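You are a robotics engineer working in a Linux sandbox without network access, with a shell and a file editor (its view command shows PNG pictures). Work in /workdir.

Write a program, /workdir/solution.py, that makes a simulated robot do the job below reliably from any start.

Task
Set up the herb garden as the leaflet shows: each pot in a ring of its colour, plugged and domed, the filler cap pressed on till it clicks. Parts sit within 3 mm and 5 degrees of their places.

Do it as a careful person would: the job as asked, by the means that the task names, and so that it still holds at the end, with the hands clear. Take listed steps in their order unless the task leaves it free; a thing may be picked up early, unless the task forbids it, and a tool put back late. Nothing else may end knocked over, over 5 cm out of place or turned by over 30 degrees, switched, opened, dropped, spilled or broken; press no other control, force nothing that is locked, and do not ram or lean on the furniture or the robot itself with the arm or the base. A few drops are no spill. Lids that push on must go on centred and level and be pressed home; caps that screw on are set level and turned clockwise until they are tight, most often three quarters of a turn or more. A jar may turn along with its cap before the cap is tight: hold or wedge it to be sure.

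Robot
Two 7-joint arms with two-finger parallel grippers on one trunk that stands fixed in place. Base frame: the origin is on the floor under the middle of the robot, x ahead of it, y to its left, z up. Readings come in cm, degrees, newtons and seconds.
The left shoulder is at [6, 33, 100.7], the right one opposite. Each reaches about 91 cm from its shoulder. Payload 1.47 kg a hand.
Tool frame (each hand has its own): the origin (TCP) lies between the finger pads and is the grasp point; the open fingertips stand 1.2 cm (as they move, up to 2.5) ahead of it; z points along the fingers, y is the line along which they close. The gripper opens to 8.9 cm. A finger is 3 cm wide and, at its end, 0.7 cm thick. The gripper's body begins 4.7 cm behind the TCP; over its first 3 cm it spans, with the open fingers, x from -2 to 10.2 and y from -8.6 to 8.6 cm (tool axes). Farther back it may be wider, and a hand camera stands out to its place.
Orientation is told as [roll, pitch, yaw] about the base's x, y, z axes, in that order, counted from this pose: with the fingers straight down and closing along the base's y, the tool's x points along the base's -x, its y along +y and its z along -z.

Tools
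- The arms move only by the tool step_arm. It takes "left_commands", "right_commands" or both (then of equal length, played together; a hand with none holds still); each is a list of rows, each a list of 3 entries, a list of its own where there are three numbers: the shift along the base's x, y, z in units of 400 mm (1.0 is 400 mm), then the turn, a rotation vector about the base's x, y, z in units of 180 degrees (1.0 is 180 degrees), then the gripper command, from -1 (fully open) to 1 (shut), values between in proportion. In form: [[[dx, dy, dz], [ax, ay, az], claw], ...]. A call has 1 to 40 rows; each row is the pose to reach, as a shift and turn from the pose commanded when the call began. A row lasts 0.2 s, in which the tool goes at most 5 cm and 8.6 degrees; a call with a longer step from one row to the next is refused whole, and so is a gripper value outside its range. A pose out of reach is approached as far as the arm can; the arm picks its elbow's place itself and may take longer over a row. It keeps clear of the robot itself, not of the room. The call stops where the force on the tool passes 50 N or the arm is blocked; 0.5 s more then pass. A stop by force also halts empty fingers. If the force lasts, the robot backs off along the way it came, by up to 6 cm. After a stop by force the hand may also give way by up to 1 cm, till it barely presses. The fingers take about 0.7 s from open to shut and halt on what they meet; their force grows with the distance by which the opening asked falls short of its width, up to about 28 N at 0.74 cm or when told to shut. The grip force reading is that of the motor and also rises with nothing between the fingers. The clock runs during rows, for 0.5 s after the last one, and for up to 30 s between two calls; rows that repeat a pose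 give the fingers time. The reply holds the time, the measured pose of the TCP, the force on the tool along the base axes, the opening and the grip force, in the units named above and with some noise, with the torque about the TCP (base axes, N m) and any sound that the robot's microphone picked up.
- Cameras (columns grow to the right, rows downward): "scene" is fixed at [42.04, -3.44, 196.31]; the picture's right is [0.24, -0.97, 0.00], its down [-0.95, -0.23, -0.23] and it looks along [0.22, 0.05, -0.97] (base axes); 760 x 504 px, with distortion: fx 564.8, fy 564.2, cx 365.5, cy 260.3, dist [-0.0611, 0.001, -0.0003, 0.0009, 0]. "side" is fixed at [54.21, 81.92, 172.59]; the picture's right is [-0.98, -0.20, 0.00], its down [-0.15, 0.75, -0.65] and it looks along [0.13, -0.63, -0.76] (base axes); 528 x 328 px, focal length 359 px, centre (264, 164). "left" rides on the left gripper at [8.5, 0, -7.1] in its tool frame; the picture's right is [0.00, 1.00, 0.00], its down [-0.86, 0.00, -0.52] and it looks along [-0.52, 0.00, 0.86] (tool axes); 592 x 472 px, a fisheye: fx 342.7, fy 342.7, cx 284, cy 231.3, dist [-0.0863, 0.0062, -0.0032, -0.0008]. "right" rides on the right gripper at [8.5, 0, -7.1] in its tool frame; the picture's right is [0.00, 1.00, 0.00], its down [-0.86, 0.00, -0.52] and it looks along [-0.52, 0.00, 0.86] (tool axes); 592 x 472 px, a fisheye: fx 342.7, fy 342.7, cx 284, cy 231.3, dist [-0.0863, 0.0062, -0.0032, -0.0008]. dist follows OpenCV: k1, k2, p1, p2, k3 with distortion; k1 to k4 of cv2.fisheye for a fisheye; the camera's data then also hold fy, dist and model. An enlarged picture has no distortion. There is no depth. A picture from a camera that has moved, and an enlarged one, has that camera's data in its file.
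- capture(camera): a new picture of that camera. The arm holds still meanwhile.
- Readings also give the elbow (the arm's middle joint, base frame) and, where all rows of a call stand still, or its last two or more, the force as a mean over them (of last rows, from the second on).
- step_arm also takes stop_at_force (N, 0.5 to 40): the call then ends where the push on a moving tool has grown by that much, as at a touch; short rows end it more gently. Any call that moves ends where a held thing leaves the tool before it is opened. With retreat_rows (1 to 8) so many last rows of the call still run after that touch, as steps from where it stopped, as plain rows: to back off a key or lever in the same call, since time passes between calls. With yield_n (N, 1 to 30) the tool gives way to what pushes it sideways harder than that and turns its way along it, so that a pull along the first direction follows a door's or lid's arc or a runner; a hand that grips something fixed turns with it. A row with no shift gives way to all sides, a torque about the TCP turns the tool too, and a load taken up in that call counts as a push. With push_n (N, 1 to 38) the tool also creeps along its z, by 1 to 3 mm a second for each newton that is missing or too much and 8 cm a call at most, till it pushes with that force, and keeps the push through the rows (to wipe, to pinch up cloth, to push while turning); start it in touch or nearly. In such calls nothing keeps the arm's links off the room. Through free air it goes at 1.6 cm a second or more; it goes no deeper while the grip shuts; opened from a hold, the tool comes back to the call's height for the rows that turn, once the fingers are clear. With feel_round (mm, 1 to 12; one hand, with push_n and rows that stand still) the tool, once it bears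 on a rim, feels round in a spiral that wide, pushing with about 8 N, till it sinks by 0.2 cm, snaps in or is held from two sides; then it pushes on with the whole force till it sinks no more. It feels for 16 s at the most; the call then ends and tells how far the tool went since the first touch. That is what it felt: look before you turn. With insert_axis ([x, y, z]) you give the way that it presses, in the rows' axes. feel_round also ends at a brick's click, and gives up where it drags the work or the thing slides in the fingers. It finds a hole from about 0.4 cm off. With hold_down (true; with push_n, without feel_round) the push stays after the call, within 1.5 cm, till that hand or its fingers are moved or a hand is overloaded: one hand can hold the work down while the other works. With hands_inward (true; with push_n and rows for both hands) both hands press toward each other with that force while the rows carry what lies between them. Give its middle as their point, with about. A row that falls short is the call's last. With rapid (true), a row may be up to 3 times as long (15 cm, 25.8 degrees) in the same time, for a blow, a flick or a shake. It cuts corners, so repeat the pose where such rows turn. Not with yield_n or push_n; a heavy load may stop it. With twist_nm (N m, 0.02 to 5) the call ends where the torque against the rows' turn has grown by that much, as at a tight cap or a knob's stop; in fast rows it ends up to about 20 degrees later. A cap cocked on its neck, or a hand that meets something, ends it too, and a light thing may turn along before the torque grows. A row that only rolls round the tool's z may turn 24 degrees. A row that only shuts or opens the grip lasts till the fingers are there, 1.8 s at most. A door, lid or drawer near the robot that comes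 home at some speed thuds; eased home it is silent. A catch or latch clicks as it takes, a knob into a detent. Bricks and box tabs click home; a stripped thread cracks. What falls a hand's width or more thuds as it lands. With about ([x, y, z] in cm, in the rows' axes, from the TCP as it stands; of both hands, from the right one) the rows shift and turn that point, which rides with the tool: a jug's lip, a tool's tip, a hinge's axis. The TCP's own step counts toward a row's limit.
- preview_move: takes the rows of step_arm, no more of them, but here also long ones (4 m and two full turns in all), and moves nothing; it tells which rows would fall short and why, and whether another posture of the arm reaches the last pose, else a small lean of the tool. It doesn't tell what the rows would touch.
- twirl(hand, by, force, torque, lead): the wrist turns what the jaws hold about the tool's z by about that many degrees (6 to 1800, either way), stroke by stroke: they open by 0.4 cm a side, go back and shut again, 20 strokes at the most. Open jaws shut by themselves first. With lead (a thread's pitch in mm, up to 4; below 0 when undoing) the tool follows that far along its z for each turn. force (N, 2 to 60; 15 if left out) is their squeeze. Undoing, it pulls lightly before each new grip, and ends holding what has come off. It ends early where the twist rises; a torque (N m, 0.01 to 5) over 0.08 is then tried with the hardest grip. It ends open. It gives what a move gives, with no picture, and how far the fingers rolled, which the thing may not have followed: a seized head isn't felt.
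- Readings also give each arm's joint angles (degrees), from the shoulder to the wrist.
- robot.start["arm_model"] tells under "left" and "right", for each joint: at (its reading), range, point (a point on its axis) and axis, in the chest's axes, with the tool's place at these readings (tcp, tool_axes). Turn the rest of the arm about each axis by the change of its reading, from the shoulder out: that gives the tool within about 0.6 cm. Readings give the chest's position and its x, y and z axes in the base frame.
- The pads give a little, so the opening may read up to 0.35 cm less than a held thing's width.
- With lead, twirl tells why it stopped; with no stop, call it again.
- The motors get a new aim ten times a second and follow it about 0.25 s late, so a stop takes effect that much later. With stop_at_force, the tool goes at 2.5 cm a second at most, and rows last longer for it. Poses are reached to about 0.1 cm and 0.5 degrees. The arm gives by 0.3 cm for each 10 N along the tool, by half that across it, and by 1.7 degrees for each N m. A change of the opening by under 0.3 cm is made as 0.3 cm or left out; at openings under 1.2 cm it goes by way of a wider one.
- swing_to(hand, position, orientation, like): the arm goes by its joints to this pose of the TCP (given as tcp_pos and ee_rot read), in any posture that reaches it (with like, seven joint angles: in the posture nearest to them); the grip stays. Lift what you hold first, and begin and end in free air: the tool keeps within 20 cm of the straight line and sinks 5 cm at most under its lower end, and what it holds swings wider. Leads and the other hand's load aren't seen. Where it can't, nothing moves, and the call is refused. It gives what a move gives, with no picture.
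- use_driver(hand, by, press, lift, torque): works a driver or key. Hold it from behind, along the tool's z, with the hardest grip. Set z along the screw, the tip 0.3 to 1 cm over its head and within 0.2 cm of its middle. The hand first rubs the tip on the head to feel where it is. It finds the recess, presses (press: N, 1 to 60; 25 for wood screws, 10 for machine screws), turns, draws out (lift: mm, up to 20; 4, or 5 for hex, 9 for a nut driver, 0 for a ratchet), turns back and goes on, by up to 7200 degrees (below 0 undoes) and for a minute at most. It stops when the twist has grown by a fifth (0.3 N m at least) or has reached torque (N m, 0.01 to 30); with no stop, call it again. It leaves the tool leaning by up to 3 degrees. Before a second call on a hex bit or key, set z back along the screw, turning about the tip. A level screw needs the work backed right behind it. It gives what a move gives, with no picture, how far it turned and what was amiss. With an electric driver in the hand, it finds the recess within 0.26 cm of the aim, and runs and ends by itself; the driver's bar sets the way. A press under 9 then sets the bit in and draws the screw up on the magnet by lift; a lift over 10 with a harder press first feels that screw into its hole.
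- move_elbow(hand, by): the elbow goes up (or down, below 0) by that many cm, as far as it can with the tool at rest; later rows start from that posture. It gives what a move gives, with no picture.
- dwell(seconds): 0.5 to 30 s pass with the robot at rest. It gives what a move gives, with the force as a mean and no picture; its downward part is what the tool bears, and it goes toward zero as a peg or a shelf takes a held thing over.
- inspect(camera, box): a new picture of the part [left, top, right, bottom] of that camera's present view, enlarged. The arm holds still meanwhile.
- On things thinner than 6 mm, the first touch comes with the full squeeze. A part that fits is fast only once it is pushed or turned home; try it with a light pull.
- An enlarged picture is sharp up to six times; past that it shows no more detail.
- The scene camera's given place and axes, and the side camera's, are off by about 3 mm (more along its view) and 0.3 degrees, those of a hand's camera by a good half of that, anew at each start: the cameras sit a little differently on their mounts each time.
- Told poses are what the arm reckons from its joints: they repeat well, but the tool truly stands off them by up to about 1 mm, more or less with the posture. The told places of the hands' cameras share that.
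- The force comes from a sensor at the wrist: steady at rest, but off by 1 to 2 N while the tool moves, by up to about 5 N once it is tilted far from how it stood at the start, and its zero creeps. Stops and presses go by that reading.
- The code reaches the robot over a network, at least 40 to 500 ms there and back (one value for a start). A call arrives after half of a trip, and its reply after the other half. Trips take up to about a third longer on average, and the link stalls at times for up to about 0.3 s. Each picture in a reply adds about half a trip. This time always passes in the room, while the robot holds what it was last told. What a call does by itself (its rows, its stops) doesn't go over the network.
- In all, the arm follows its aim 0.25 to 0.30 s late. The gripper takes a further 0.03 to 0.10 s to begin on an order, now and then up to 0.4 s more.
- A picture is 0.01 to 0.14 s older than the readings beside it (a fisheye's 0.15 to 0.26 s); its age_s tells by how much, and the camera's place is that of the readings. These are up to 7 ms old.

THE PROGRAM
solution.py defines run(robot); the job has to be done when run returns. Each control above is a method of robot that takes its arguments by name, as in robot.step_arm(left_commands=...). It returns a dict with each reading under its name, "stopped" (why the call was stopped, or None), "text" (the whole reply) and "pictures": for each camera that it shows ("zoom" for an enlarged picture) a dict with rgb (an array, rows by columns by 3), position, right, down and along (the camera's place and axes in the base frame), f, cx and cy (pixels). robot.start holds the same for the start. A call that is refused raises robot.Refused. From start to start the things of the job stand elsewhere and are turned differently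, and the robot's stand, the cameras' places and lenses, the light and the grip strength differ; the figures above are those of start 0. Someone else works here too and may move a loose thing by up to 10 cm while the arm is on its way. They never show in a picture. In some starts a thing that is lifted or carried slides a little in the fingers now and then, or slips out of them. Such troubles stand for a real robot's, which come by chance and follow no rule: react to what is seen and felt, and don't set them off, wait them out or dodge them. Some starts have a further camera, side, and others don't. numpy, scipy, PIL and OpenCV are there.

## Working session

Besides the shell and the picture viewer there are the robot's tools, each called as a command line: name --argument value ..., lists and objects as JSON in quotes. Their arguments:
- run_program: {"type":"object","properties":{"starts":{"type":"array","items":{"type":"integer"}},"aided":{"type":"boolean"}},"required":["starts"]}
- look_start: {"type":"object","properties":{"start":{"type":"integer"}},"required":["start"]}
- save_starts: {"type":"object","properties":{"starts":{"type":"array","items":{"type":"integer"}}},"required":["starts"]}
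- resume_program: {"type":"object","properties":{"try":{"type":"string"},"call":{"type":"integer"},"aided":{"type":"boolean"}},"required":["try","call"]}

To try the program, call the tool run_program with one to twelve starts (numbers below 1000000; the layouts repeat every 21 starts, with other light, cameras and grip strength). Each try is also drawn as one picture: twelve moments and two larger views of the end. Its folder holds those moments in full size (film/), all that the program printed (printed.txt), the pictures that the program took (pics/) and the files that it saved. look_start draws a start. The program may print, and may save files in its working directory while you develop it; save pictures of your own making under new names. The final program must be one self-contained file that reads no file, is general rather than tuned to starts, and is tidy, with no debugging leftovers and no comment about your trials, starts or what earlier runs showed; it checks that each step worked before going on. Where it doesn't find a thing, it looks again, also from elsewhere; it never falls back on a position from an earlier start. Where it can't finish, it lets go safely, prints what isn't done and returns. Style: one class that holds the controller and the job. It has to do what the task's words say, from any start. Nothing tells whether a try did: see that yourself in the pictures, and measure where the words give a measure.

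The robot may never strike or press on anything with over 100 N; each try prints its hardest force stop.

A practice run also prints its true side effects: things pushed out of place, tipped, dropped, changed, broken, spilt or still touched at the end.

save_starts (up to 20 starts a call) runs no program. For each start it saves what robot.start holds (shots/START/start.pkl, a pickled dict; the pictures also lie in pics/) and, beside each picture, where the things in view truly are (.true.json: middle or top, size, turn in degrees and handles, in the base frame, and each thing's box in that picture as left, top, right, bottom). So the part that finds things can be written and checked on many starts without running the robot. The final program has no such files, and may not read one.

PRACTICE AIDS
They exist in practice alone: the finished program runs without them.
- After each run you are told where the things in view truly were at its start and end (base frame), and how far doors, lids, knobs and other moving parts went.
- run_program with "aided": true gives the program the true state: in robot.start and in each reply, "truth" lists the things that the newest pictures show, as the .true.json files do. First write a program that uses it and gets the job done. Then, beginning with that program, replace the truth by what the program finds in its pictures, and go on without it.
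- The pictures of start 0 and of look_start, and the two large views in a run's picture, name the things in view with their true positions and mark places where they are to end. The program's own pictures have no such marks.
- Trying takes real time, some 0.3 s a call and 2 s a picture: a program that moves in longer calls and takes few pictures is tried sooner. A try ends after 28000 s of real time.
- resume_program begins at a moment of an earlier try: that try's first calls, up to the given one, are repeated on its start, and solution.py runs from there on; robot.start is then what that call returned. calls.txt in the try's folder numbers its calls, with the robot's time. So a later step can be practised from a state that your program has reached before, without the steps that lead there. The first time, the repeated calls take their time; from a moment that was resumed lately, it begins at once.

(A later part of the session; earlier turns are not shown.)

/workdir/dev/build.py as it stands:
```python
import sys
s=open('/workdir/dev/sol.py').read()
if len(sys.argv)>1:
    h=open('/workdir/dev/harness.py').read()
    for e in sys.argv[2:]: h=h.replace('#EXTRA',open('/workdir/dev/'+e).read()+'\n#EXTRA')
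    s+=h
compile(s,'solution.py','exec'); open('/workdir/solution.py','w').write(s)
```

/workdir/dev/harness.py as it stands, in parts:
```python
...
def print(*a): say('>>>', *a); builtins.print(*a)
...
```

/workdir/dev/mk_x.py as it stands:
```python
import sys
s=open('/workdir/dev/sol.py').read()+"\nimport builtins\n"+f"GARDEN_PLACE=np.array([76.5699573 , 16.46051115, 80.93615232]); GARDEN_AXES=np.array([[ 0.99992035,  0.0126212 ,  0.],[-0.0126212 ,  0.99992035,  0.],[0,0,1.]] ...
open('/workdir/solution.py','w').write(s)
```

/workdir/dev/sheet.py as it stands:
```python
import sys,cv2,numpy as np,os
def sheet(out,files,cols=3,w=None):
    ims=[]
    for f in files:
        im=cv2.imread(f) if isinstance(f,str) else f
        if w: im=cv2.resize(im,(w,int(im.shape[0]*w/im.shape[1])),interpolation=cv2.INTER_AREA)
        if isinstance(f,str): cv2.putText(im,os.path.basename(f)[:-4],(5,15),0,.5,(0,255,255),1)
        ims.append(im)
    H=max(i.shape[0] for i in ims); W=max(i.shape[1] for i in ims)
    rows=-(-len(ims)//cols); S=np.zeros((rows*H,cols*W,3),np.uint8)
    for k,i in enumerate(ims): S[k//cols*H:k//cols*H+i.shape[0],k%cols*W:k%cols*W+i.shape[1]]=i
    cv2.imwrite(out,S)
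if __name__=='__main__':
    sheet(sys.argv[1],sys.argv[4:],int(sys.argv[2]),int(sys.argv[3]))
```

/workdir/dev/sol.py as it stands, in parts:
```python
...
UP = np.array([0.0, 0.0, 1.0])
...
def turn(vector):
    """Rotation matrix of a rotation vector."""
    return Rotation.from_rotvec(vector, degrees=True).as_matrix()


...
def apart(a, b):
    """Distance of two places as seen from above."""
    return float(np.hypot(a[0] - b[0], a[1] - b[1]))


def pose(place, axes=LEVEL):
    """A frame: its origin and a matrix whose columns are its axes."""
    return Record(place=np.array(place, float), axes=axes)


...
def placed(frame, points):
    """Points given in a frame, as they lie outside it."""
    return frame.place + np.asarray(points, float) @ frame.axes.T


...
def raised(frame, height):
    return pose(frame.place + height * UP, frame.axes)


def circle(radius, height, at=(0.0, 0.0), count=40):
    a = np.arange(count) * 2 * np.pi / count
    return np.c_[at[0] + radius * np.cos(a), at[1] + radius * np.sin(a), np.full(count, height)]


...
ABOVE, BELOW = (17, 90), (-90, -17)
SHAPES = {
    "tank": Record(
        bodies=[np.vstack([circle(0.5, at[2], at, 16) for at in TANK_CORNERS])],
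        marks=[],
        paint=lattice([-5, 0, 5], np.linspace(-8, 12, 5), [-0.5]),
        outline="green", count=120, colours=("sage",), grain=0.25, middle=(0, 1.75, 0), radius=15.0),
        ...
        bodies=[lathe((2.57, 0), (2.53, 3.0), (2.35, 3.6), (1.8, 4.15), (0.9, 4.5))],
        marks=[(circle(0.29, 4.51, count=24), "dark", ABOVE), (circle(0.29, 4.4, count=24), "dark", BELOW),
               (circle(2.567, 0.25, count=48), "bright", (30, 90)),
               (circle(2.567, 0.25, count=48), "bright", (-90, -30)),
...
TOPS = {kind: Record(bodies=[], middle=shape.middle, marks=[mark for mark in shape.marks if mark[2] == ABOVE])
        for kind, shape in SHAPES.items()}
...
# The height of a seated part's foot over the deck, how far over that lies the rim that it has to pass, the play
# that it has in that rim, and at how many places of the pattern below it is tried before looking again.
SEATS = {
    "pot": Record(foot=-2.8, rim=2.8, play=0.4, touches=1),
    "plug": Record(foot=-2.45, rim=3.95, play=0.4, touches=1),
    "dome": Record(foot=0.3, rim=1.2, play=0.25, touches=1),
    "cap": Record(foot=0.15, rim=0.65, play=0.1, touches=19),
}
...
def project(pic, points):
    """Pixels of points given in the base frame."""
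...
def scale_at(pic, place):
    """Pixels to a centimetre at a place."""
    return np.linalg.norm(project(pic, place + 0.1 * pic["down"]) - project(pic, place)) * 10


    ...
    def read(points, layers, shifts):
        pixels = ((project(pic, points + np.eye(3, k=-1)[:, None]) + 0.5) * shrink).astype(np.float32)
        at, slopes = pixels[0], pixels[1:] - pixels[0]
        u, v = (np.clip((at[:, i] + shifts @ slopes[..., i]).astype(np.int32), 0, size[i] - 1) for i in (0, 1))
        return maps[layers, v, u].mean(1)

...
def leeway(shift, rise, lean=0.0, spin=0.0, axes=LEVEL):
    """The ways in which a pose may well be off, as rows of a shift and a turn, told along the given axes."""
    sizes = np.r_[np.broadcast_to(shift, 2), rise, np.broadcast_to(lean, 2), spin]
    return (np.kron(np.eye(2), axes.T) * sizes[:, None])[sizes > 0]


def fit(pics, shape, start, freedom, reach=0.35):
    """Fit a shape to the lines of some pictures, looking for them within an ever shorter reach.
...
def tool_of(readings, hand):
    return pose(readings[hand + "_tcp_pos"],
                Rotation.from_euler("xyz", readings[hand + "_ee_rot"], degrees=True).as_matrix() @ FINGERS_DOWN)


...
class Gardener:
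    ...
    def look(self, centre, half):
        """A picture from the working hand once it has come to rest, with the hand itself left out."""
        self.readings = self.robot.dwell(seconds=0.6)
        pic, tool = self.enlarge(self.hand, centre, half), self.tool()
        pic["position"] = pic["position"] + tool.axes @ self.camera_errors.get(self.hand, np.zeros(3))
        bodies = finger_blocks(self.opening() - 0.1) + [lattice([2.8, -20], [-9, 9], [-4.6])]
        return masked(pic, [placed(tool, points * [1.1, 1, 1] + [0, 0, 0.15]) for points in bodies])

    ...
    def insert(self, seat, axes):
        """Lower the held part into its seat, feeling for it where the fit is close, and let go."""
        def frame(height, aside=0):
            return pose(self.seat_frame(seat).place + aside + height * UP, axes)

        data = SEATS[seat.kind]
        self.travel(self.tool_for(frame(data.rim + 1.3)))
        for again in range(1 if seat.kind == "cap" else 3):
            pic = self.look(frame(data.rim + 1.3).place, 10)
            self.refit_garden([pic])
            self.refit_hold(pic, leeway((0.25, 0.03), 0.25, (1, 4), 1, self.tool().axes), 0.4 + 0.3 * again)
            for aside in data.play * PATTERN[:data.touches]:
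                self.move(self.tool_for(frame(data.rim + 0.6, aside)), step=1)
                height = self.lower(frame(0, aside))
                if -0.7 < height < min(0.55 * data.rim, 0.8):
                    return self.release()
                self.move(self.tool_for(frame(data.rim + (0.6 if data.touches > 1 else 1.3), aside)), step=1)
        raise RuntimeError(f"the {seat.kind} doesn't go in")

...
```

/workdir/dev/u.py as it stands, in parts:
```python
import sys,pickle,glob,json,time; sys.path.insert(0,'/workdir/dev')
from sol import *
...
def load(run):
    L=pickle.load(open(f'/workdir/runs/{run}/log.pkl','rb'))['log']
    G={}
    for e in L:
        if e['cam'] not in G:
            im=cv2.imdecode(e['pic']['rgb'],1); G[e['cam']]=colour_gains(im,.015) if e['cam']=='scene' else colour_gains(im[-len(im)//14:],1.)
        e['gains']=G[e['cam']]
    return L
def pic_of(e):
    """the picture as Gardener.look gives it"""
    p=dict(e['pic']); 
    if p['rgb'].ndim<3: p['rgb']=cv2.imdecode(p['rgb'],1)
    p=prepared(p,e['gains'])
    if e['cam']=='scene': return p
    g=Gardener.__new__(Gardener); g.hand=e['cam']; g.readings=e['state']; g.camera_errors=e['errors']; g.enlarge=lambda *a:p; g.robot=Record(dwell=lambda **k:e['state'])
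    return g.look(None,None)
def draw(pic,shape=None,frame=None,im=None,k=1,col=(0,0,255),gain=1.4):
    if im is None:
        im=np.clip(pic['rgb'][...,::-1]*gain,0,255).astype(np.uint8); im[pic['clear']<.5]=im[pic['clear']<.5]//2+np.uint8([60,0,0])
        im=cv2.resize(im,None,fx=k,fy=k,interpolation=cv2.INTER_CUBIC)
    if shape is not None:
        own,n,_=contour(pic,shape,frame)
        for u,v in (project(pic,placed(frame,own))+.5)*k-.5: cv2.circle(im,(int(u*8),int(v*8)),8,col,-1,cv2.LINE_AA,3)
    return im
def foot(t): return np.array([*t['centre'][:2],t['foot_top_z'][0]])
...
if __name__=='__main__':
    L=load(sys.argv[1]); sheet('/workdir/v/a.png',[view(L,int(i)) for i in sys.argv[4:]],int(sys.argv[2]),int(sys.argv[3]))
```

```bash
cd /workdir; sed -n '722,756p' runs/018_start205/log.txt | sed -E 's/ q \[[^]]*\]//; s/ +/ /g' | cut -c1-170; sed -n '669,672p' runs/018_start203/log.txt| cut -c1-170;  sed -n '800,845p' runs/018_start202/log.txt | grep -v held | sed -E 's/ q \[[^]]*\]//; s/ +/ /g' | cut -c1-150
```

```text
 travel<look_from<look_twice r [54.09, -36.4, 91.98] w 8.87 0.2 F [0.2, 0.7, 2.1] t 580.2 
 PIC 119 fill<attempt<fill_seats right
 travel<look_from<look_twice r [62.1, -36.91, 91.98] w 8.87 0.1 F [0.2, 1.0, 2.0] t 582.7 
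 PIC 120 fill<attempt<fill_seats right
== identify [0.1s] dome m 0.77 n 172 [65.41, -36.91, 76.43] lean 0.1 true: none near
 fit measure<fill<attempt dome m 0.77 n 172 moved [0.0, -0.0, -0.0] [0.0, 0.0, 0.0] true: none near
== choose [0.4s] dome right cost 0.14 az/tilt [(-10, 30), (30, 30)] to [72.5, 2.2, 81.4] lean 0
 travel<take<fill r [65.09, -36.89, 90.42] w 6.61 0.2 F [0.3, 0.8, 1.8] t 585.7 
 travel<take<fill r [65.12, -36.87, 83.44] w 6.61 0.1 F [0.2, 0.5, 2.1] t 586.9 
 take<fill<attempt r [65.08, -36.87, 80.47] w 6.61 0.0 F [0.3, 0.9, 2.2] t 589.1 
 take<fill<attempt r [65.08, -36.87, 80.48] w 4.88 6.9 F [0.1, 0.9, 2.4] t 590.4 
 travel<insert<fill r [65.12, -36.85, 91.57] w 4.88 6.6 F [0.1, 0.6, 2.0] t 591.8 
 held true: none near
 travel<insert<fill r [72.21, 2.05, 91.52] w 4.88 6.3 F [0.2, -0.2, 1.9] t 594.5 
 held true: none near
 travel<insert<fill r [72.22, 2.09, 87.9] w 4.88 6.1 F [0.4, 0.2, 1.7] t 595.6 
 held true: none near
 PIC 121 insert<fill<attempt right
 fit refit_garden<insert<fill garden m 0.67 n 165 moved [-0.15, 0.19, 0.0] [0.0, 0.0, 0.5] err [-0.02, 0.1] dz 0.07 truetilt 0 dyaw -0.0
 fit refit_hold<insert<fill dome m 0.27 n 27 moved [-0.06, -0.03, -0.12] [-0.2, 0.3, -0.0] true: none near
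 insert<fill<attempt r [72.07, 2.23, 87.26] w 4.88 6.8 F [0.3, 0.0, 1.7] t 597.9 
 held true: none near
 lower<insert<fill r [72.14, 2.31, 86.05] w 4.88 6.8 F [0.4, 0.0, 2.0] t 599.7 STOP stopped in row 6 (right hand): the force on the tool changed by as much as 
 held true: none near
== lower [0.0s] dz 0.64
 release<insert<fill r [72.07, 2.24, 86.1] w 5.72 0.0 F [0.4, -0.1, 1.8] t 600.9 
 release<insert<fill r [72.08, 2.17, 92.11] w 5.72 0.2 F [0.5, -0.2, 1.5] t 602.5 
 PIC 122 fill<attempt<fill_seats right
 fit sits<fill<attempt dome m 0.88 n 21 moved [-0.01, 0.09, 0.0] [0.0, 0.0, 0.0] true: none near
== sits [0.0s] dome True
== fill [1.0s] pale dome True

 travel<park<use r [42.1, -13.82, 107.75] w 8.87 0.0 F [0.4, 0.1, 1.7] t 606.6 
 swing<park<use r [34.5, -62.54, 107.67] w 8.87 0.1 F [0.1, 1.2, 1.9] t 608.7 
 swing<use<find_large l [44.27, 18.37, 107.73] w 8.87 0.0 F [0.2, -0.9, 0.4] t 610.8 
  release<insert<fill l [72.23, 27.47, 91.4] w 5.74 0.0 F [-0.3, -0.7, -0.8] q [14, 26, -9, 101, 4, 29, 3] t 545.9   
  PIC 122 fill<attempt<fill_seats left
    fit sits<fill<attempt dome m 0.62 n 15 moved [0.12, 0.01, -0.05] [0.0, 0.0, 0.0] err [-0.02, -0.02] dz 0.06 truetilt 0
== sits [0.0s] dome True
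 travel<take<fill r [60.15, -31.29, 90.4] w 3.81 0.1 F [-0.2, 0.2, -0.8] t 632.9 
 travel<take<fill r [60.13, -31.26, 82.5] w 3.81 0.0 F [-0.5, -0.1, -0.9] t 634.1 
 take<fill<attempt r [60.19, -31.27, 79.47] w 3.81 0.1 F [-0.2, 0.1, -0.9] t 636.4 
 take<fill<attempt r [60.18, -31.27, 79.47] w 3.0 16.5 F [-0.4, 0.0, -0.7] t 638.3 
 travel<insert<fill r [60.08, -31.26, 90.65] w 3.0 16.3 F [-0.1, 0.2, -1.1] t 639.8 
 travel<insert<fill r [66.09, -12.4, 90.64] w 3.0 16.3 F [-0.1, 0.0, -1.2] t 641.7 
 travel<insert<fill r [71.91, 6.49, 90.66] w 3.0 16.1 F [-0.4, 0.2, -1.0] t 644.1 
 travel<insert<fill r [71.92, 6.52, 86.1] w 3.0 16.8 F [-0.3, 0.4, -1.7] t 645.1 
 PIC 139 insert<fill<attempt right
 fit refit_garden<insert<fill garden m 0.68 n 93 moved [-0.08, 0.15, 0.0] [0.0, 0.0, -0.1] err [-0.11, 0.06] dz 0.02 truetilt 0 dyaw 0.1
 fit refit_hold<insert<fill cap m 0.50 n 27 moved [0.02, 0.07, -0.07] [-1.4, 0.5, 0.0] 
 insert<fill<attempt r [71.75, 6.48, 85.6] w 3.0 16.8 F [-0.3, 0.4, -1.3] t 647.4 
 lower<insert<fill r [71.74, 6.53, 85.15] w 3.0 16.2 F [0.1, 0.2, -1.1] t 648.8 STOP stopped in row 4 (right hand): the force on the tool changed by a
== lower [0.0s] dz 0.78
 insert<fill<attempt r [71.78, 6.54, 85.62] w 3.0 15.9 F [0.2, 0.4, -0.8] t 649.8 
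 insert<fill<attempt r [71.66, 6.49, 85.74] w 3.0 16.2 F [-0.2, 0.4, -1.0] t 650.8 
 lower<insert<fill r [71.76, 6.54, 84.61] w 3.0 15.8 F [0.0, 0.4, 0.2] t 652.6 STOP stopped in row 6 (right hand): the force on the tool changed by as
== lower [0.0s] dz 0.24
 release<insert<fill r [71.7, 6.52, 84.58] w 3.85 0.0 F [-0.2, 0.3, -0.9] t 653.8 
 release<insert<fill r [71.7, 6.54, 90.6] w 3.85 0.1 F [0.1, 0.0, -1.0] t 655.4 
 PIC 140 fill<attempt<fill_seats right
 fit sits<fill<attempt cap m 1.00 n 24 moved [-0.17, -0.02, 0.02] [0.0, 0.0, 0.0] 
== sits [0.0s] cap True
== fill [1.2s] blue cap True

 travel<press_cap<attempt r [72.31, 7.39, 90.36] w 0.0 21.0 F [0.0, 0.1, -1.1] t 658.8 
 travel<press_cap<attempt r [72.3, 7.37, 87.84] w 0.0 21.0 F [-0.1, 0.3, -1.0] t 660.0 
 press_cap<attempt<fill_seats r [72.31, 7.39, 85.85] w 0.0 22.2 F [-0.3, 0.2, 0.0] t 662.8 STOP stopped in row 11 (right hand): the force on the tool 
 press_cap<attempt<fill_seats r [72.43, 7.48, 85.72] w 0.0 21.7 F [-4.1, -2.4, 11.3] t 665.0 HEARD snap 
 press_cap<attempt<fill_seats r [72.3, 7.39, 92.44] w 0.0 20.9 F [-0.3, 0.2, -1.2] t 667.6 
 travel<park<use r [40.99, -11.73, 107.7] w 8.88 0.0 F [-0.3, 0.2, -1.2] t 670.2 
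 swing<park<use r [34.44, -62.56, 107.67] w 8.88 0.0 F [-0.8, 0.2, -1.0] t 672.3 
 swing<use<find_large l [45.91, 23.49, 107.65] w 8.88 0.2 F [0.1, -0.7, -0.1] t 675.0 
 travel<look_from<look_twice l [65.19, 20.34, 106.7] w 8.88 0.1 F [0.1, -0.7, -0.3] t 677.7 
 PIC 141 find_large<review<fill_seats left
 travel<look_from<look_twice l [73.08, 18.64, 106.54] w 8.88 0.1 F [0.1, -0.5, -0.3] t 680.2 
 PIC 142 find_large<review<fill_seats left
```

```bash
cd /workdir; cat > dev/a19.py <<'EOF'
import sys,time; sys.path.insert(0,'/workdir/dev')
from u import *
# low "sits" matches, enlarged
ims=[];rows=[]
for run in sys.argv[1:]:
    L=load(run)
    for i,e in enumerate(L):
        for f in e['fits']:
            if f['who'].startswith('sits') and f['kind']=='dome' and f['out'].match<0.7:
                for j in f['pics']:
                    pic=pic_of(L[j]); c=project(pic,placed(f['out'],[0,0,4.5])); s=scale_at(pic,f['out'].place); k=150/(1.5*s)
                    im=draw(pic,k=k); raw=im.copy(); draw(pic,TOPS['dome'],f['out'],im,k)
                    u,v=(c*k).astype(int); im=cv2.copyMakeBorder(im,150,150,150,150,0)[v:v+300,u:u+300].copy()
                    cv2.putText(im,f"{run[-3:]} {j} {f['out'].match:.2f} {s:.0f}",(5,20),0,.6,(0,255,255),2); ims.append(im)
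sheet('/workdir/v/a.png',ims[:20],5,300); print(len(ims))
EOF
python3 dev/a19.py 018_start200 018_start201 018_start202 018_start203 018_start204 018_start205
```

```text
20
```

View /workdir/v/a.png

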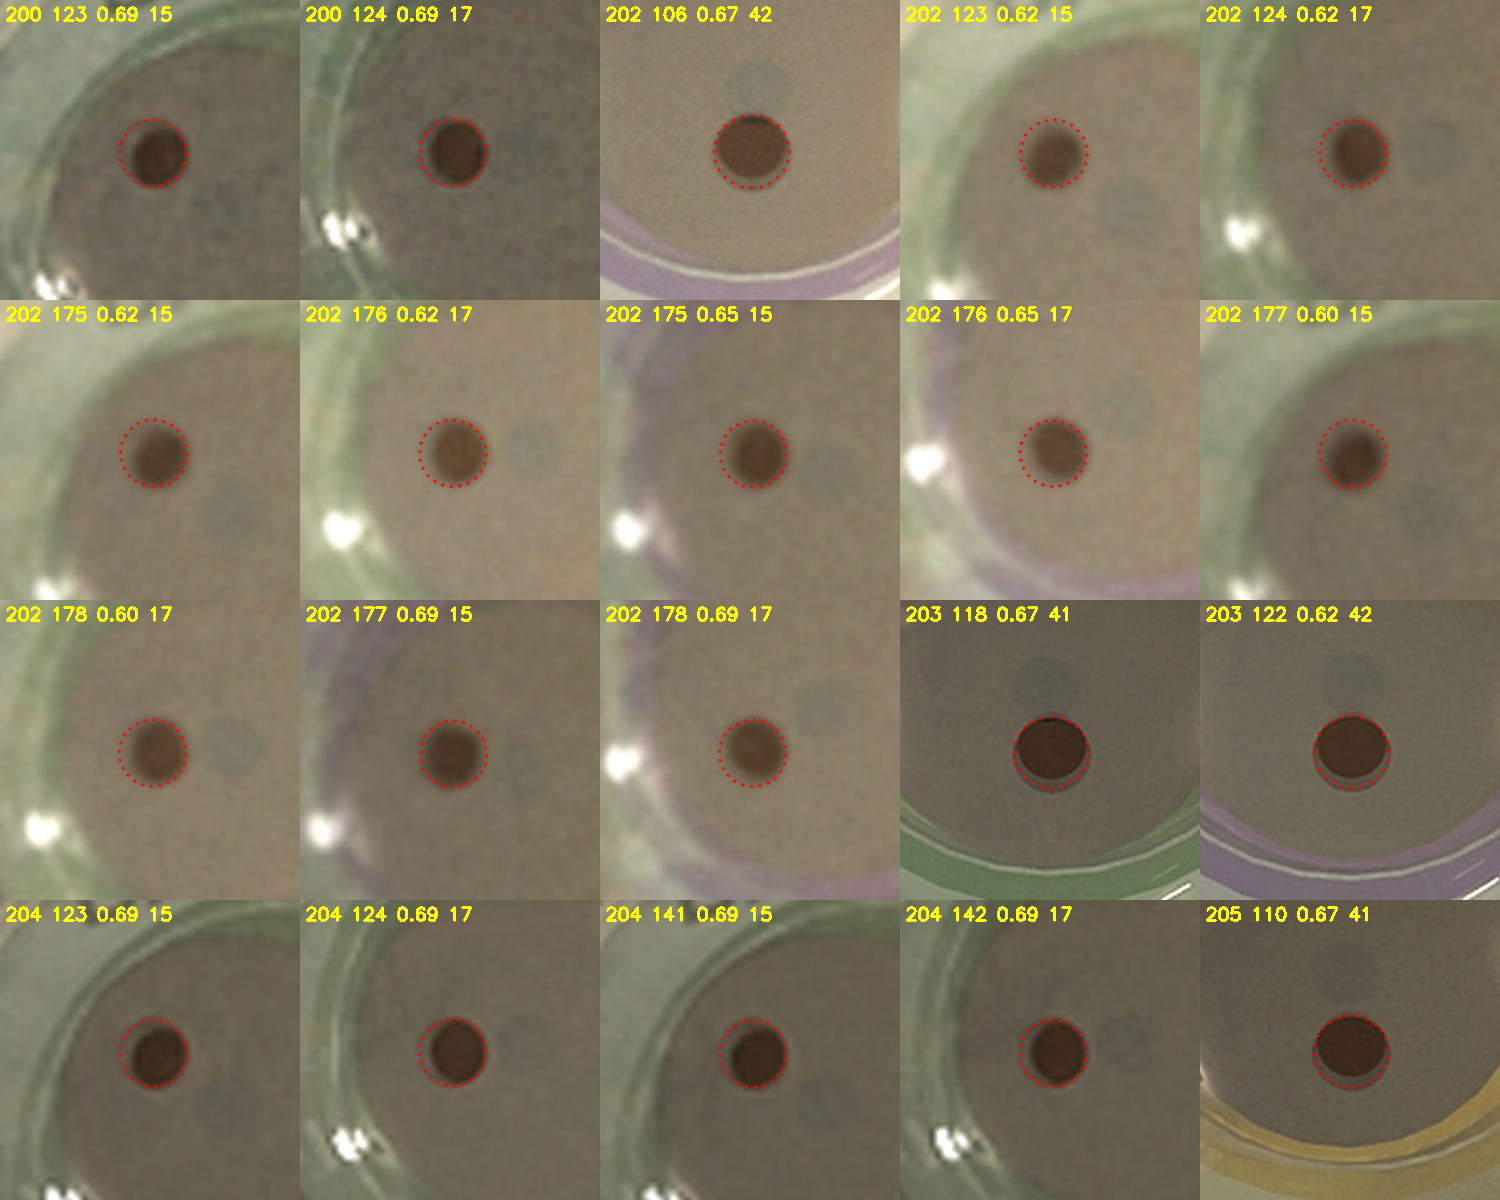

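```bash
cd /workdir; cat > dev/a20.py <<'EOF'
import sys,time; sys.path.insert(0,'/workdir/dev')
from u import *
import sol
cases=[];neg=[]
for run in sys.argv[1:]:
    L=load(run); P={}
    def pp(j):
        if j not in P: P[j]=pic_of(L[j]); P[j].pop('rgb')
        return P[j]
    for i,e in enumerate(L):
        for f in e['fits']:
            if f['who'].startswith('sits') and f['kind']=='dome':
                T=[t for t in e['truth'] if 'dome' in t['name'] and apart(t['centre'],f['start'].place)<1]
                cases.append(([pp(j) for j in f['pics']],f['start'],foot(T[0]) if T else None))
            if f['who'].startswith('sits') and f['kind']=='plug':
                neg.append(([pp(j) for j in f['pics']],raised(f['start'],2.75)))
for r,h in ((.29,4.51),(.27,4.45),(.26,4.4),(.25,4.4),(.24,4.4),(.25,4.35),(.25,4.45)):
    sh=Record(bodies=[],middle=(0,0,2.2),marks=[(circle(r,h,count=24),'dark',ABOVE)])
    R=[fit(p,sh,s,leeway(.3,.3)) for p,s,t in cases]; N=[fit(p,sh,s,leeway(.3,.3)) for p,s in neg]
    m=np.array([x.match for x in R]); e=np.array([x.place-t for x,(p,s,t) in zip(R,cases) if t is not None])
    print(r,h,'m',np.quantile(m,[0,.02,.1,.5]).round(2),'err',np.hypot(e[:,0],e[:,1]).mean().round(3),e.mean(0).round(3),'neg',np.sort([round(x.match,2) for x,(p,s) in zip(N,neg) if apart(x.place,s.place)<.3 and abs(x.place[2]-s.place[2])<.5])[-8:],len(N))
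EOF
python3 dev/a20.py 018_start200 018_start201 018_start202 018_start203 018_start204 018_start205
```

```text
0.29 4.51 m [0.6  0.62 0.69 0.88] err 0.096 [ 0.009 -0.032  0.07 ] neg [0.5  0.5  0.5  0.5  0.51 0.67 0.71 0.71] 72
0.27 4.45 m [0.85 0.85 0.9  1.  ] err 0.096 [ 0.016 -0.032  0.058] neg [0.5  0.5  0.5  0.5  0.5  0.51 1.   1.  ] 72
0.26 4.4 m [0.83 0.89 0.94 1.  ] err 0.095 [ 0.013 -0.031  0.087] neg [0.5  0.5  0.5  0.5  0.5  0.51 1.   1.  ] 72
0.25 4.4 m [0.58 0.64 0.9  1.  ] err 0.097 [ 0.01  -0.033  0.101] neg [0.5  0.5  0.5  0.5  0.5  0.51 1.   1.  ] 72
0.24 4.4 m [0.5  0.59 0.74 0.9 ] err 0.099 [ 0.004 -0.034  0.113] neg [0.5 0.5 0.5 0.5 0.5 0.5 1.  1. ] 72
0.25 4.35 m [0.58 0.64 0.88 1.  ] err 0.095 [ 0.009 -0.03   0.114] neg [0.5  0.5  0.5  0.5  0.5  0.51 1.   1.  ] 72
0.25 4.45 m [0.62 0.65 0.9  1.  ] err 0.099 [ 0.011 -0.036  0.085] neg [0.5  0.5  0.5  0.5  0.5  0.51 1.   1.  ] 72
```

```bash
cd /workdir; cat > dev/a21.py <<'EOF'
import sys,time; sys.path.insert(0,'/workdir/dev')
from u import *
cases={'measure':[],'refit_hold':[]}
for run in sys.argv[1:]:
    L=load(run); P={}
    def pp(j):
        if j not in P: P[j]=pic_of(L[j]); P[j].pop('rgb')
        return P[j]
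    for i,e in enumerate(L):
        for f in e['fits']:
            w=f['who'].split('<')[0]
            if w in cases and f['kind']=='dome':
                T=[t for t in e['truth'] if 'dome' in t['name'] and apart(t['centre'],f['start'].place)<1]
                cases[w].append(([pp(j) for j in f['pics']],f['start'],foot(T[0]) if T else None,tool_of(e['state'],e['hand'])))
for r,h in ((.29,4.51),(.275,4.47),(.265,4.43)):
  for w in cases:
    sh=Record(**vars(SHAPES['dome'])); sh.marks=[(circle(r,h,count=24),'dark',ABOVE)]+sh.marks[1:]
    R=[fit(p,sh,s,leeway(.3,.4),.2) if w=='measure' else fit(p,sh,s,leeway((0.25, 0.03), 0.25, (1, 4), 1, tl.axes), 0.4) for p,s,t,tl in cases[w]]
    m=np.array([x.match for x in R]); e=np.array([x.place-t for x,(p,s,t,_) in zip(R,cases[w]) if t is not None])
    print(w,r,h,'m',np.quantile(m,[0,.1,.5]).round(2),'err',np.hypot(e[:,0],e[:,1]).mean().round(3),e.mean(0).round(3),e.std(0).round(3))
EOF
python3 dev/a21.py 018_start200 018_start201 018_start202 018_start203 018_start204 018_start205; python3 dev/u.py 018_start205 3 600 121 120 117; cp v/a.png v/b.png
```

```text
measure 0.29 4.51 m [0.64 0.69 0.74] err 0.102 [ 0.016 -0.052  0.063] [0.037 0.1   0.049]
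refit_hold 0.29 4.51 m [0.27 0.42 0.54] err 0.074 [0.021 0.013 0.024] [0.056 0.062 0.056]
measure 0.275 4.47 m [0.62 0.68 0.73] err 0.103 [ 0.014 -0.053  0.066] [0.038 0.101 0.047]
refit_hold 0.275 4.47 m [0.41 0.44 0.55] err 0.075 [0.022 0.014 0.028] [0.057 0.062 0.054]
measure 0.265 4.43 m [0.61 0.66 0.72] err 0.104 [ 0.013 -0.053  0.067] [0.039 0.102 0.046]
refit_hold 0.265 4.43 m [0.41 0.45 0.56] err 0.076 [0.022 0.015 0.031] [0.058 0.062 0.056]
```

View /workdir/v/b.png

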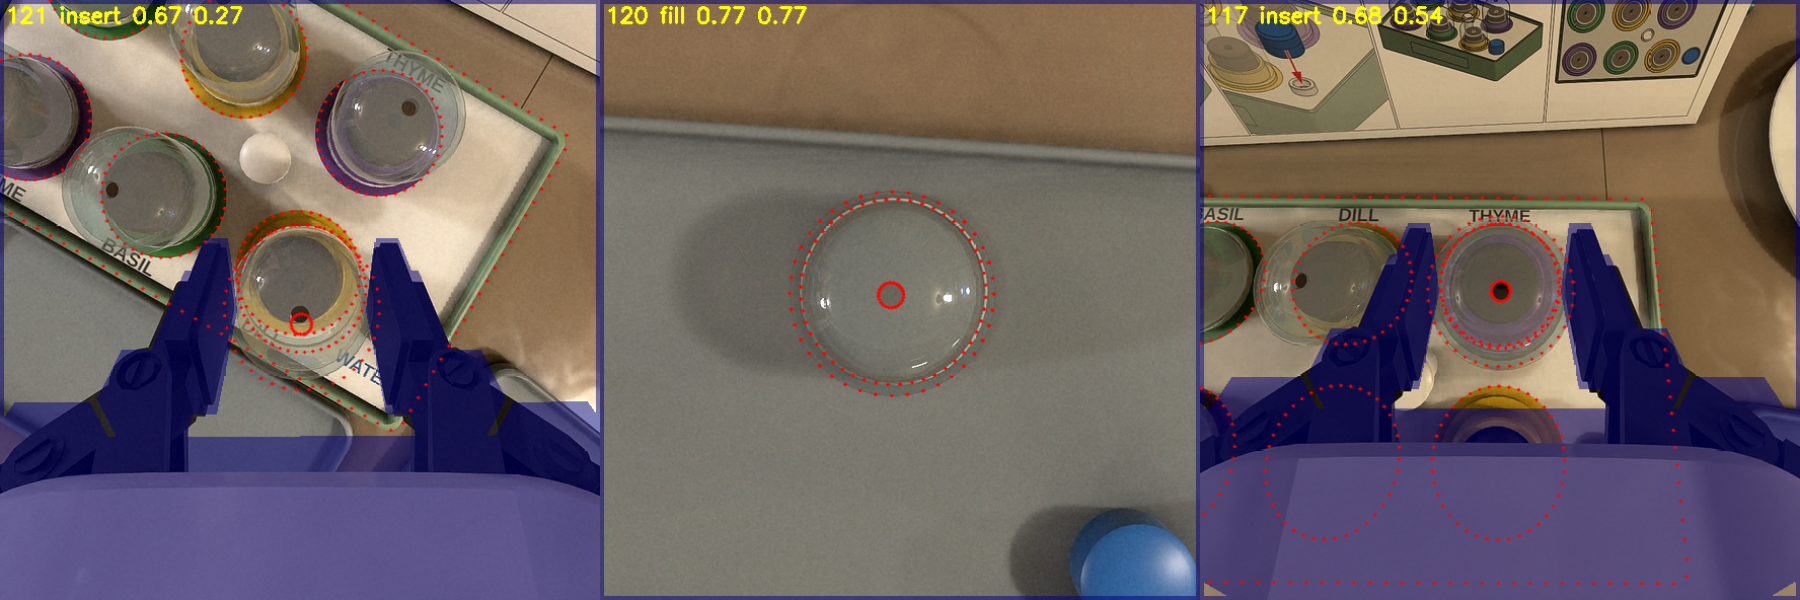

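```bash
cd /workdir; python3 - <<'EOF'
import re,glob,numpy as np
for f in sorted(glob.glob('runs/01[4-8]_start*/log.txt')):
    L=open(f).read().split('\n')
    for n,l in enumerate(L):
        m=re.match(r'\s+fit refit_hold\S* (\w+) m ([\d.]+) n \d+ moved (\[[^]]*\]) (\[[^]]*\])(.*)',l)
        if m and (np.linalg.norm(eval(m[3]))>0.28 or float(m[2])<0.33 or np.linalg.norm(eval(m[4]))>4):
            prev=[x for x in L[n-6:n] if 'held' in x][-1:]
            print(f.split('/')[1],n+1,m[1],m[2],m[3],m[4],m[5][:45],'| before:',' '.join(''.join(prev).split()[1:]))
EOF
```

```text
015_start10 532 dome 0.54 [0.19, -0.04, -0.28] [-0.5, -1.3, 0.0]  err [0.05, -0.03] dz -0.20 truetilt 0 | before: err [-0.08, 0.0] dz 0.00 truetilt 0
015_start6 558 dome 0.58 [-0.03, 0.0, -0.35] [0.2, 1.3, 0.0]  err [0.05, -0.07] dz 0.15 truetilt 1 | before: err [0.02, -0.06] dz 0.46 truetilt 1
016_start15 801 dome 0.23 [-0.14, -0.05, 0.03] [-0.4, 0.8, 0.0]  err [-0.11, -0.06] dz 0.25 truetilt 8 | before: err [-0.01, -0.02] dz 0.24 truetilt 8
016_start15 811 dome 0.23 [-0.11, -0.04, 0.06] [-0.7, 2.1, 0.0]  err [-0.08, -0.02] dz 0.28 truetilt 8 | before: err [-0.05, 0.01] dz 0.23 truetilt 8
016_start15 821 dome 0.22 [-0.14, -0.06, 0.08] [-1.3, 3.6, 0.0]  err [-0.02, -0.02] dz 0.39 truetilt 8 | before: err [-0.01, -0.01] dz 0.31 truetilt 8
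016_start15 902 dome 0.55 [-0.03, -0.0, -0.03] [-0.7, 4.7, -0.0]  true: none near | before: true: none near
016_start4 738 dome 0.56 [0.14, -0.03, -0.33] [0.1, 0.2, -0.0]  err [0.03, -0.02] dz 0.08 truetilt 0 | before: err [-0.12, 0.01] dz 0.40 truetilt 0
017_start0 753 plug 0.54 [0.45, -0.17, 0.04] [-1.9, -5.0, -0.0]  true: none near | before: true: none near
017_start3 843 dome 0.51 [-0.04, 0.01, -0.37] [0.4, 1.1, -0.0]  err [0.11, 0.09] dz 0.19 truetilt 1 | before: err [0.13, 0.07] dz 0.55 truetilt 1
017_start4 708 plug 0.24 [0.13, -0.02, -0.01] [0.0, -0.0, -0.0]  err [-0.08, -0.26] dz 4.14 truetilt 169 | before: err [-0.19, -0.22] dz 4.16 truetilt 169
017_start4 949 plug 0.41 [0.34, -0.12, -0.0] [-1.3, -3.9, 0.0]  err [0.31, -0.08] dz -0.01 truetilt 6 | before: err [0.13, -0.02] dz -0.00 truetilt 6
017_start4 959 plug 0.24 [0.4, -0.14, -0.02] [-1.4, -3.9, 0.0]  err [0.65, -0.28] dz 0.17 truetilt 12 | before: err [0.42, -0.22] dz 0.18 truetilt 12
018_start200 737 dome 0.52 [-0.03, 0.01, -0.3] [0.1, 0.2, -0.0]  true: none near | before: true: none near
018_start205 741 dome 0.27 [-0.06, -0.03, -0.12] [-0.2, 0.3, -0.0]  true: none near | before: true: none near
```

```bash
cd /workdir; python3 - <<'EOF'
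s=open('/workdir/dev/sol.py').read()
a='''        marks=[(circle(0.29, 4.51, count=24), "dark", ABOVE), (circle(0.29, 4.4, count=24), "dark", BELOW),
'''
b='''        marks=[(circle(0.27, 4.45, count=24), "dark", ABOVE), (circle(0.27, 4.4, count=24), "dark", BELOW),
'''
assert a in s
open('/workdir/dev/sol.py','w').write(s.replace(a,b))
EOF
cat > dev/a22.py <<'EOF'
import sys,time; sys.path.insert(0,'/workdir/dev')
from u import *
rng=np.random.default_rng(0)
cases={k:[] for k in ('pot','plug','dome','cap')}
for run in sys.argv[1:]:
    L=load(run)
    for i,e in enumerate(L):
        for f in e['fits']:
            if f['who'].startswith('refit_hold<insert') and f['out'].match>.36:
                p=pic_of(e); p.pop('rgb')
                if rng.random()<.5 or f['kind'] in('dome','cap'): cases[f['kind']].append((p,f['out'],tool_of(e['state'],e['hand'])))
for kind in cases:
  sh=SHAPES[kind]
  for slide,rot in ((0,0),(.35,0),(.6,0),(1.0,0),(0,6),(.3,-6),(0,12)):
    out={'one':[], 'multi':[]}
    for p,t,tl in cases[kind]:
        R=turn(rot*tl.axes[:,1]); piv=placed(tl,[0,0,1.5])
        s=pose(piv+R@(t.place-piv)+slide*UP,R@t.axes); fr=leeway((0.25, 0.03), 0.25, (1, 4), 1, tl.axes)
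        F=[fit([p],sh,raised(s,-d),fr,.4) for d in (0,.4,.8)]
        best=max(zip(F,(0.04,0,0)),key=lambda x:x[0].match+x[1])[0]
        for k,r in (('one',F[0]),('multi',best)):
            r=r if r.match>.33 else s
            out[k].append([apart(r.place,t.place),abs(r.place[2]-t.place[2])])
    print(kind,len(cases[kind]),slide,rot,' | '.join(f"{k} xy {np.quantile(np.array(v)[:,0],[.5,.9,1]).round(2)} z {np.quantile(np.array(v)[:,1],[.5,.9,1]).round(2)}" for k,v in out.items()))
EOF
python3 dev/a22.py 018_start200 018_start201 018_start202 018_start203 018_start204 018_start205
```

```text
pot 18 0 0 one xy [0.02 0.03 0.04] z [0.02 0.03 0.04] | multi xy [0.02 0.03 0.04] z [0.02 0.03 0.04]
pot 18 0.35 0 one xy [0.02 0.04 0.07] z [0.04 0.05 0.07] | multi xy [0.02 0.05 0.07] z [0.04 0.06 0.07]
pot 18 0.6 0 one xy [0.06 0.12 0.12] z [0.1  0.44 0.67] | multi xy [0.06 0.09 0.12] z [0.09 0.12 0.13]
pot 18 1.0 0 one xy [0.03 0.04 0.05] z [0.84 0.93 1.  ] | multi xy [0.01 0.02 0.04] z [0.01 0.02 0.03]
pot 18 0 6 one xy [0.14 0.18 0.2 ] z [0.03 0.06 0.07] | multi xy [0.14 0.18 0.19] z [0.03 0.06 0.07]
pot 18 0.3 -6 one xy [0.11 0.3  0.33] z [0.02 0.42 0.57] | multi xy [0.11 0.13 0.15] z [0.02 0.05 0.07]
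pot 18 0 12 one xy [0.53 0.85 0.89] z [0.2  0.29 0.3 ] | multi xy [0.53 0.85 0.89] z [0.2  0.29 0.3 ]
plug 12 0 0 one xy [0.   0.01 0.02] z [0.06 0.08 0.12] | multi xy [0.01 0.03 0.04] z [0.07 0.37 0.39]
plug 12 0.35 0 one xy [0.02 0.03 0.05] z [0.17 0.25 0.33] | multi xy [0.02 0.04 0.05] z [0.22 0.4  0.42]
plug 12 0.6 0 one xy [0.05 0.09 0.14] z [0.41 0.53 0.63] | multi xy [0.02 0.02 0.04] z [0.19 0.23 0.28]
plug 12 1.0 0 one xy [0.12 0.15 0.27] z [0.93 1.01 1.04] | multi xy [0.01 0.01 0.01] z [0.06 0.1  0.11]
plug 12 0 6 one xy [0.66 0.73 0.83] z [0.08 0.12 0.13] | multi xy [0.66 0.73 0.83] z [0.08 0.12 0.13]
plug 12 0.3 -6 one xy [0.24 0.38 0.52] z [0.31 0.33 0.37] | multi xy [0.09 0.11 0.57] z [0.31 0.39 0.43]
plug 12 0 12 one xy [0.74 0.82 0.89] z [0.11 0.13 0.14] | multi xy [0.74 0.82 0.89] z [0.12 0.14 0.29]
dome 35 0 0 one xy [0.01 0.02 0.05] z [0.02 0.09 0.12] | multi xy [0.01 0.03 0.05] z [0.02 0.53 0.84]
dome 35 0.35 0 one xy [0.02 0.06 0.08] z [0.11 0.2  0.29] | multi xy [0.01 0.05 0.06] z [0.07 0.14 0.26]
dome 35 0.6 0 one xy [0.05 0.1  0.13] z [0.29 0.6  0.65] | multi xy [0.02 0.05 0.07] z [0.09 0.17 0.23]
dome 35 1.0 0 one xy [0.   0.11 0.19] z [1.   1.   1.04] | multi xy [0.01 0.03 0.17] z [0.06 0.11 0.92]
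dome 35 0 6 one xy [0.02 0.36 0.51] z [0.03 0.2  0.31] | multi xy [0.02 0.09 0.13] z [0.09 0.9  0.96]
dome 35 0.3 -6 one xy [0.02 0.05 0.15] z [0.13 0.22 0.36] | multi xy [0.03 0.11 0.26] z [0.08 0.18 0.51]
dome 35 0 12 one xy [0.48 0.59 0.74] z [0.09 0.3  0.35] | multi xy [0.48 0.66 0.69] z [0.27 0.89 1.  ]
cap 6 0 0 one xy [0.01 0.05 0.08] z [0.02 0.03 0.03] | multi xy [0.02 0.24 0.25] z [0.03 0.73 0.77]
cap 6 0.35 0 one xy [0.06 0.1  0.1 ] z [0.27 0.3  0.3 ] | multi xy [0.06 0.1  0.1 ] z [0.27 0.3  0.3 ]
cap 6 0.6 0 one xy [0.1  0.16 0.18] z [0.45 0.49 0.51] | multi xy [0.04 0.14 0.18] z [0.14 0.48 0.51]
cap 6 1.0 0 one xy [0.03 0.11 0.18] z [1.   1.03 1.05] | multi xy [0.04 0.14 0.18] z [0.14 0.48 0.51]
cap 6 0 6 one xy [0.08 0.1  0.11] z [0.01 0.04 0.05] | multi xy [0.05 0.1  0.11] z [0.18 0.55 0.75]
cap 6 0.3 -6 one xy [0.04 0.13 0.14] z [0.22 0.26 0.27] | multi xy [0.09 0.24 0.31] z [0.22 0.35 0.42]
cap 6 0 12 one xy [0.2  0.23 0.24] z [0.06 0.09 0.1 ] | multi xy [0.06 0.2  0.22] z [0.2  0.5  0.71]
```

```bash
cd /workdir; python3 - <<'EOF'
s=open('/workdir/dev/sol.py').read()
def rep(a,b):
    global s
    assert s.count(a)==1,(s.count(a),a)
    s=s.replace(a,b)
rep('''# that it has in that rim, and at how many places of the pattern below it is tried before looking again.
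''','''# that it has in that rim, and at how many places of the pattern below it is tried after each look.
''')
s=s.replace('touches=1)','touches=(1, 1, 7))').replace('touches=19)','touches=(19,))')
rep('''        for again in range(1 if seat.kind == "cap" else 3):
''','''        for again, touches in enumerate(data.touches):
''')
rep('''PATTERN[:data.touches]''','''PATTERN[:touches]''')
rep('''(0.6 if data.touches > 1 else 1.3)''','''(0.6 if touches > 1 else 1.3)''')
open('/workdir/dev/sol.py','w').write(s)
EOF
grep -n touches dev/sol.py; python3 dev/build.py dev
```

```text
193:    "pot": Record(foot=-2.8, rim=2.8, play=0.4, touches=(1, 1, 7)),
194:    "plug": Record(foot=-2.45, rim=3.95, play=0.4, touches=(1, 1, 7)),
195:    "dome": Record(foot=0.3, rim=1.2, play=0.25, touches=(1, 1, 7)),
196:    "cap": Record(foot=0.15, rim=0.65, play=0.1, touches=(19,)),
1184:        for again, touches in enumerate(data.touches):
1188:            for aside in data.play * PATTERN[:touches]:
1193:                self.move(self.tool_for(frame(data.rim + (0.6 if touches > 1 else 1.3), aside)), step=1)
```

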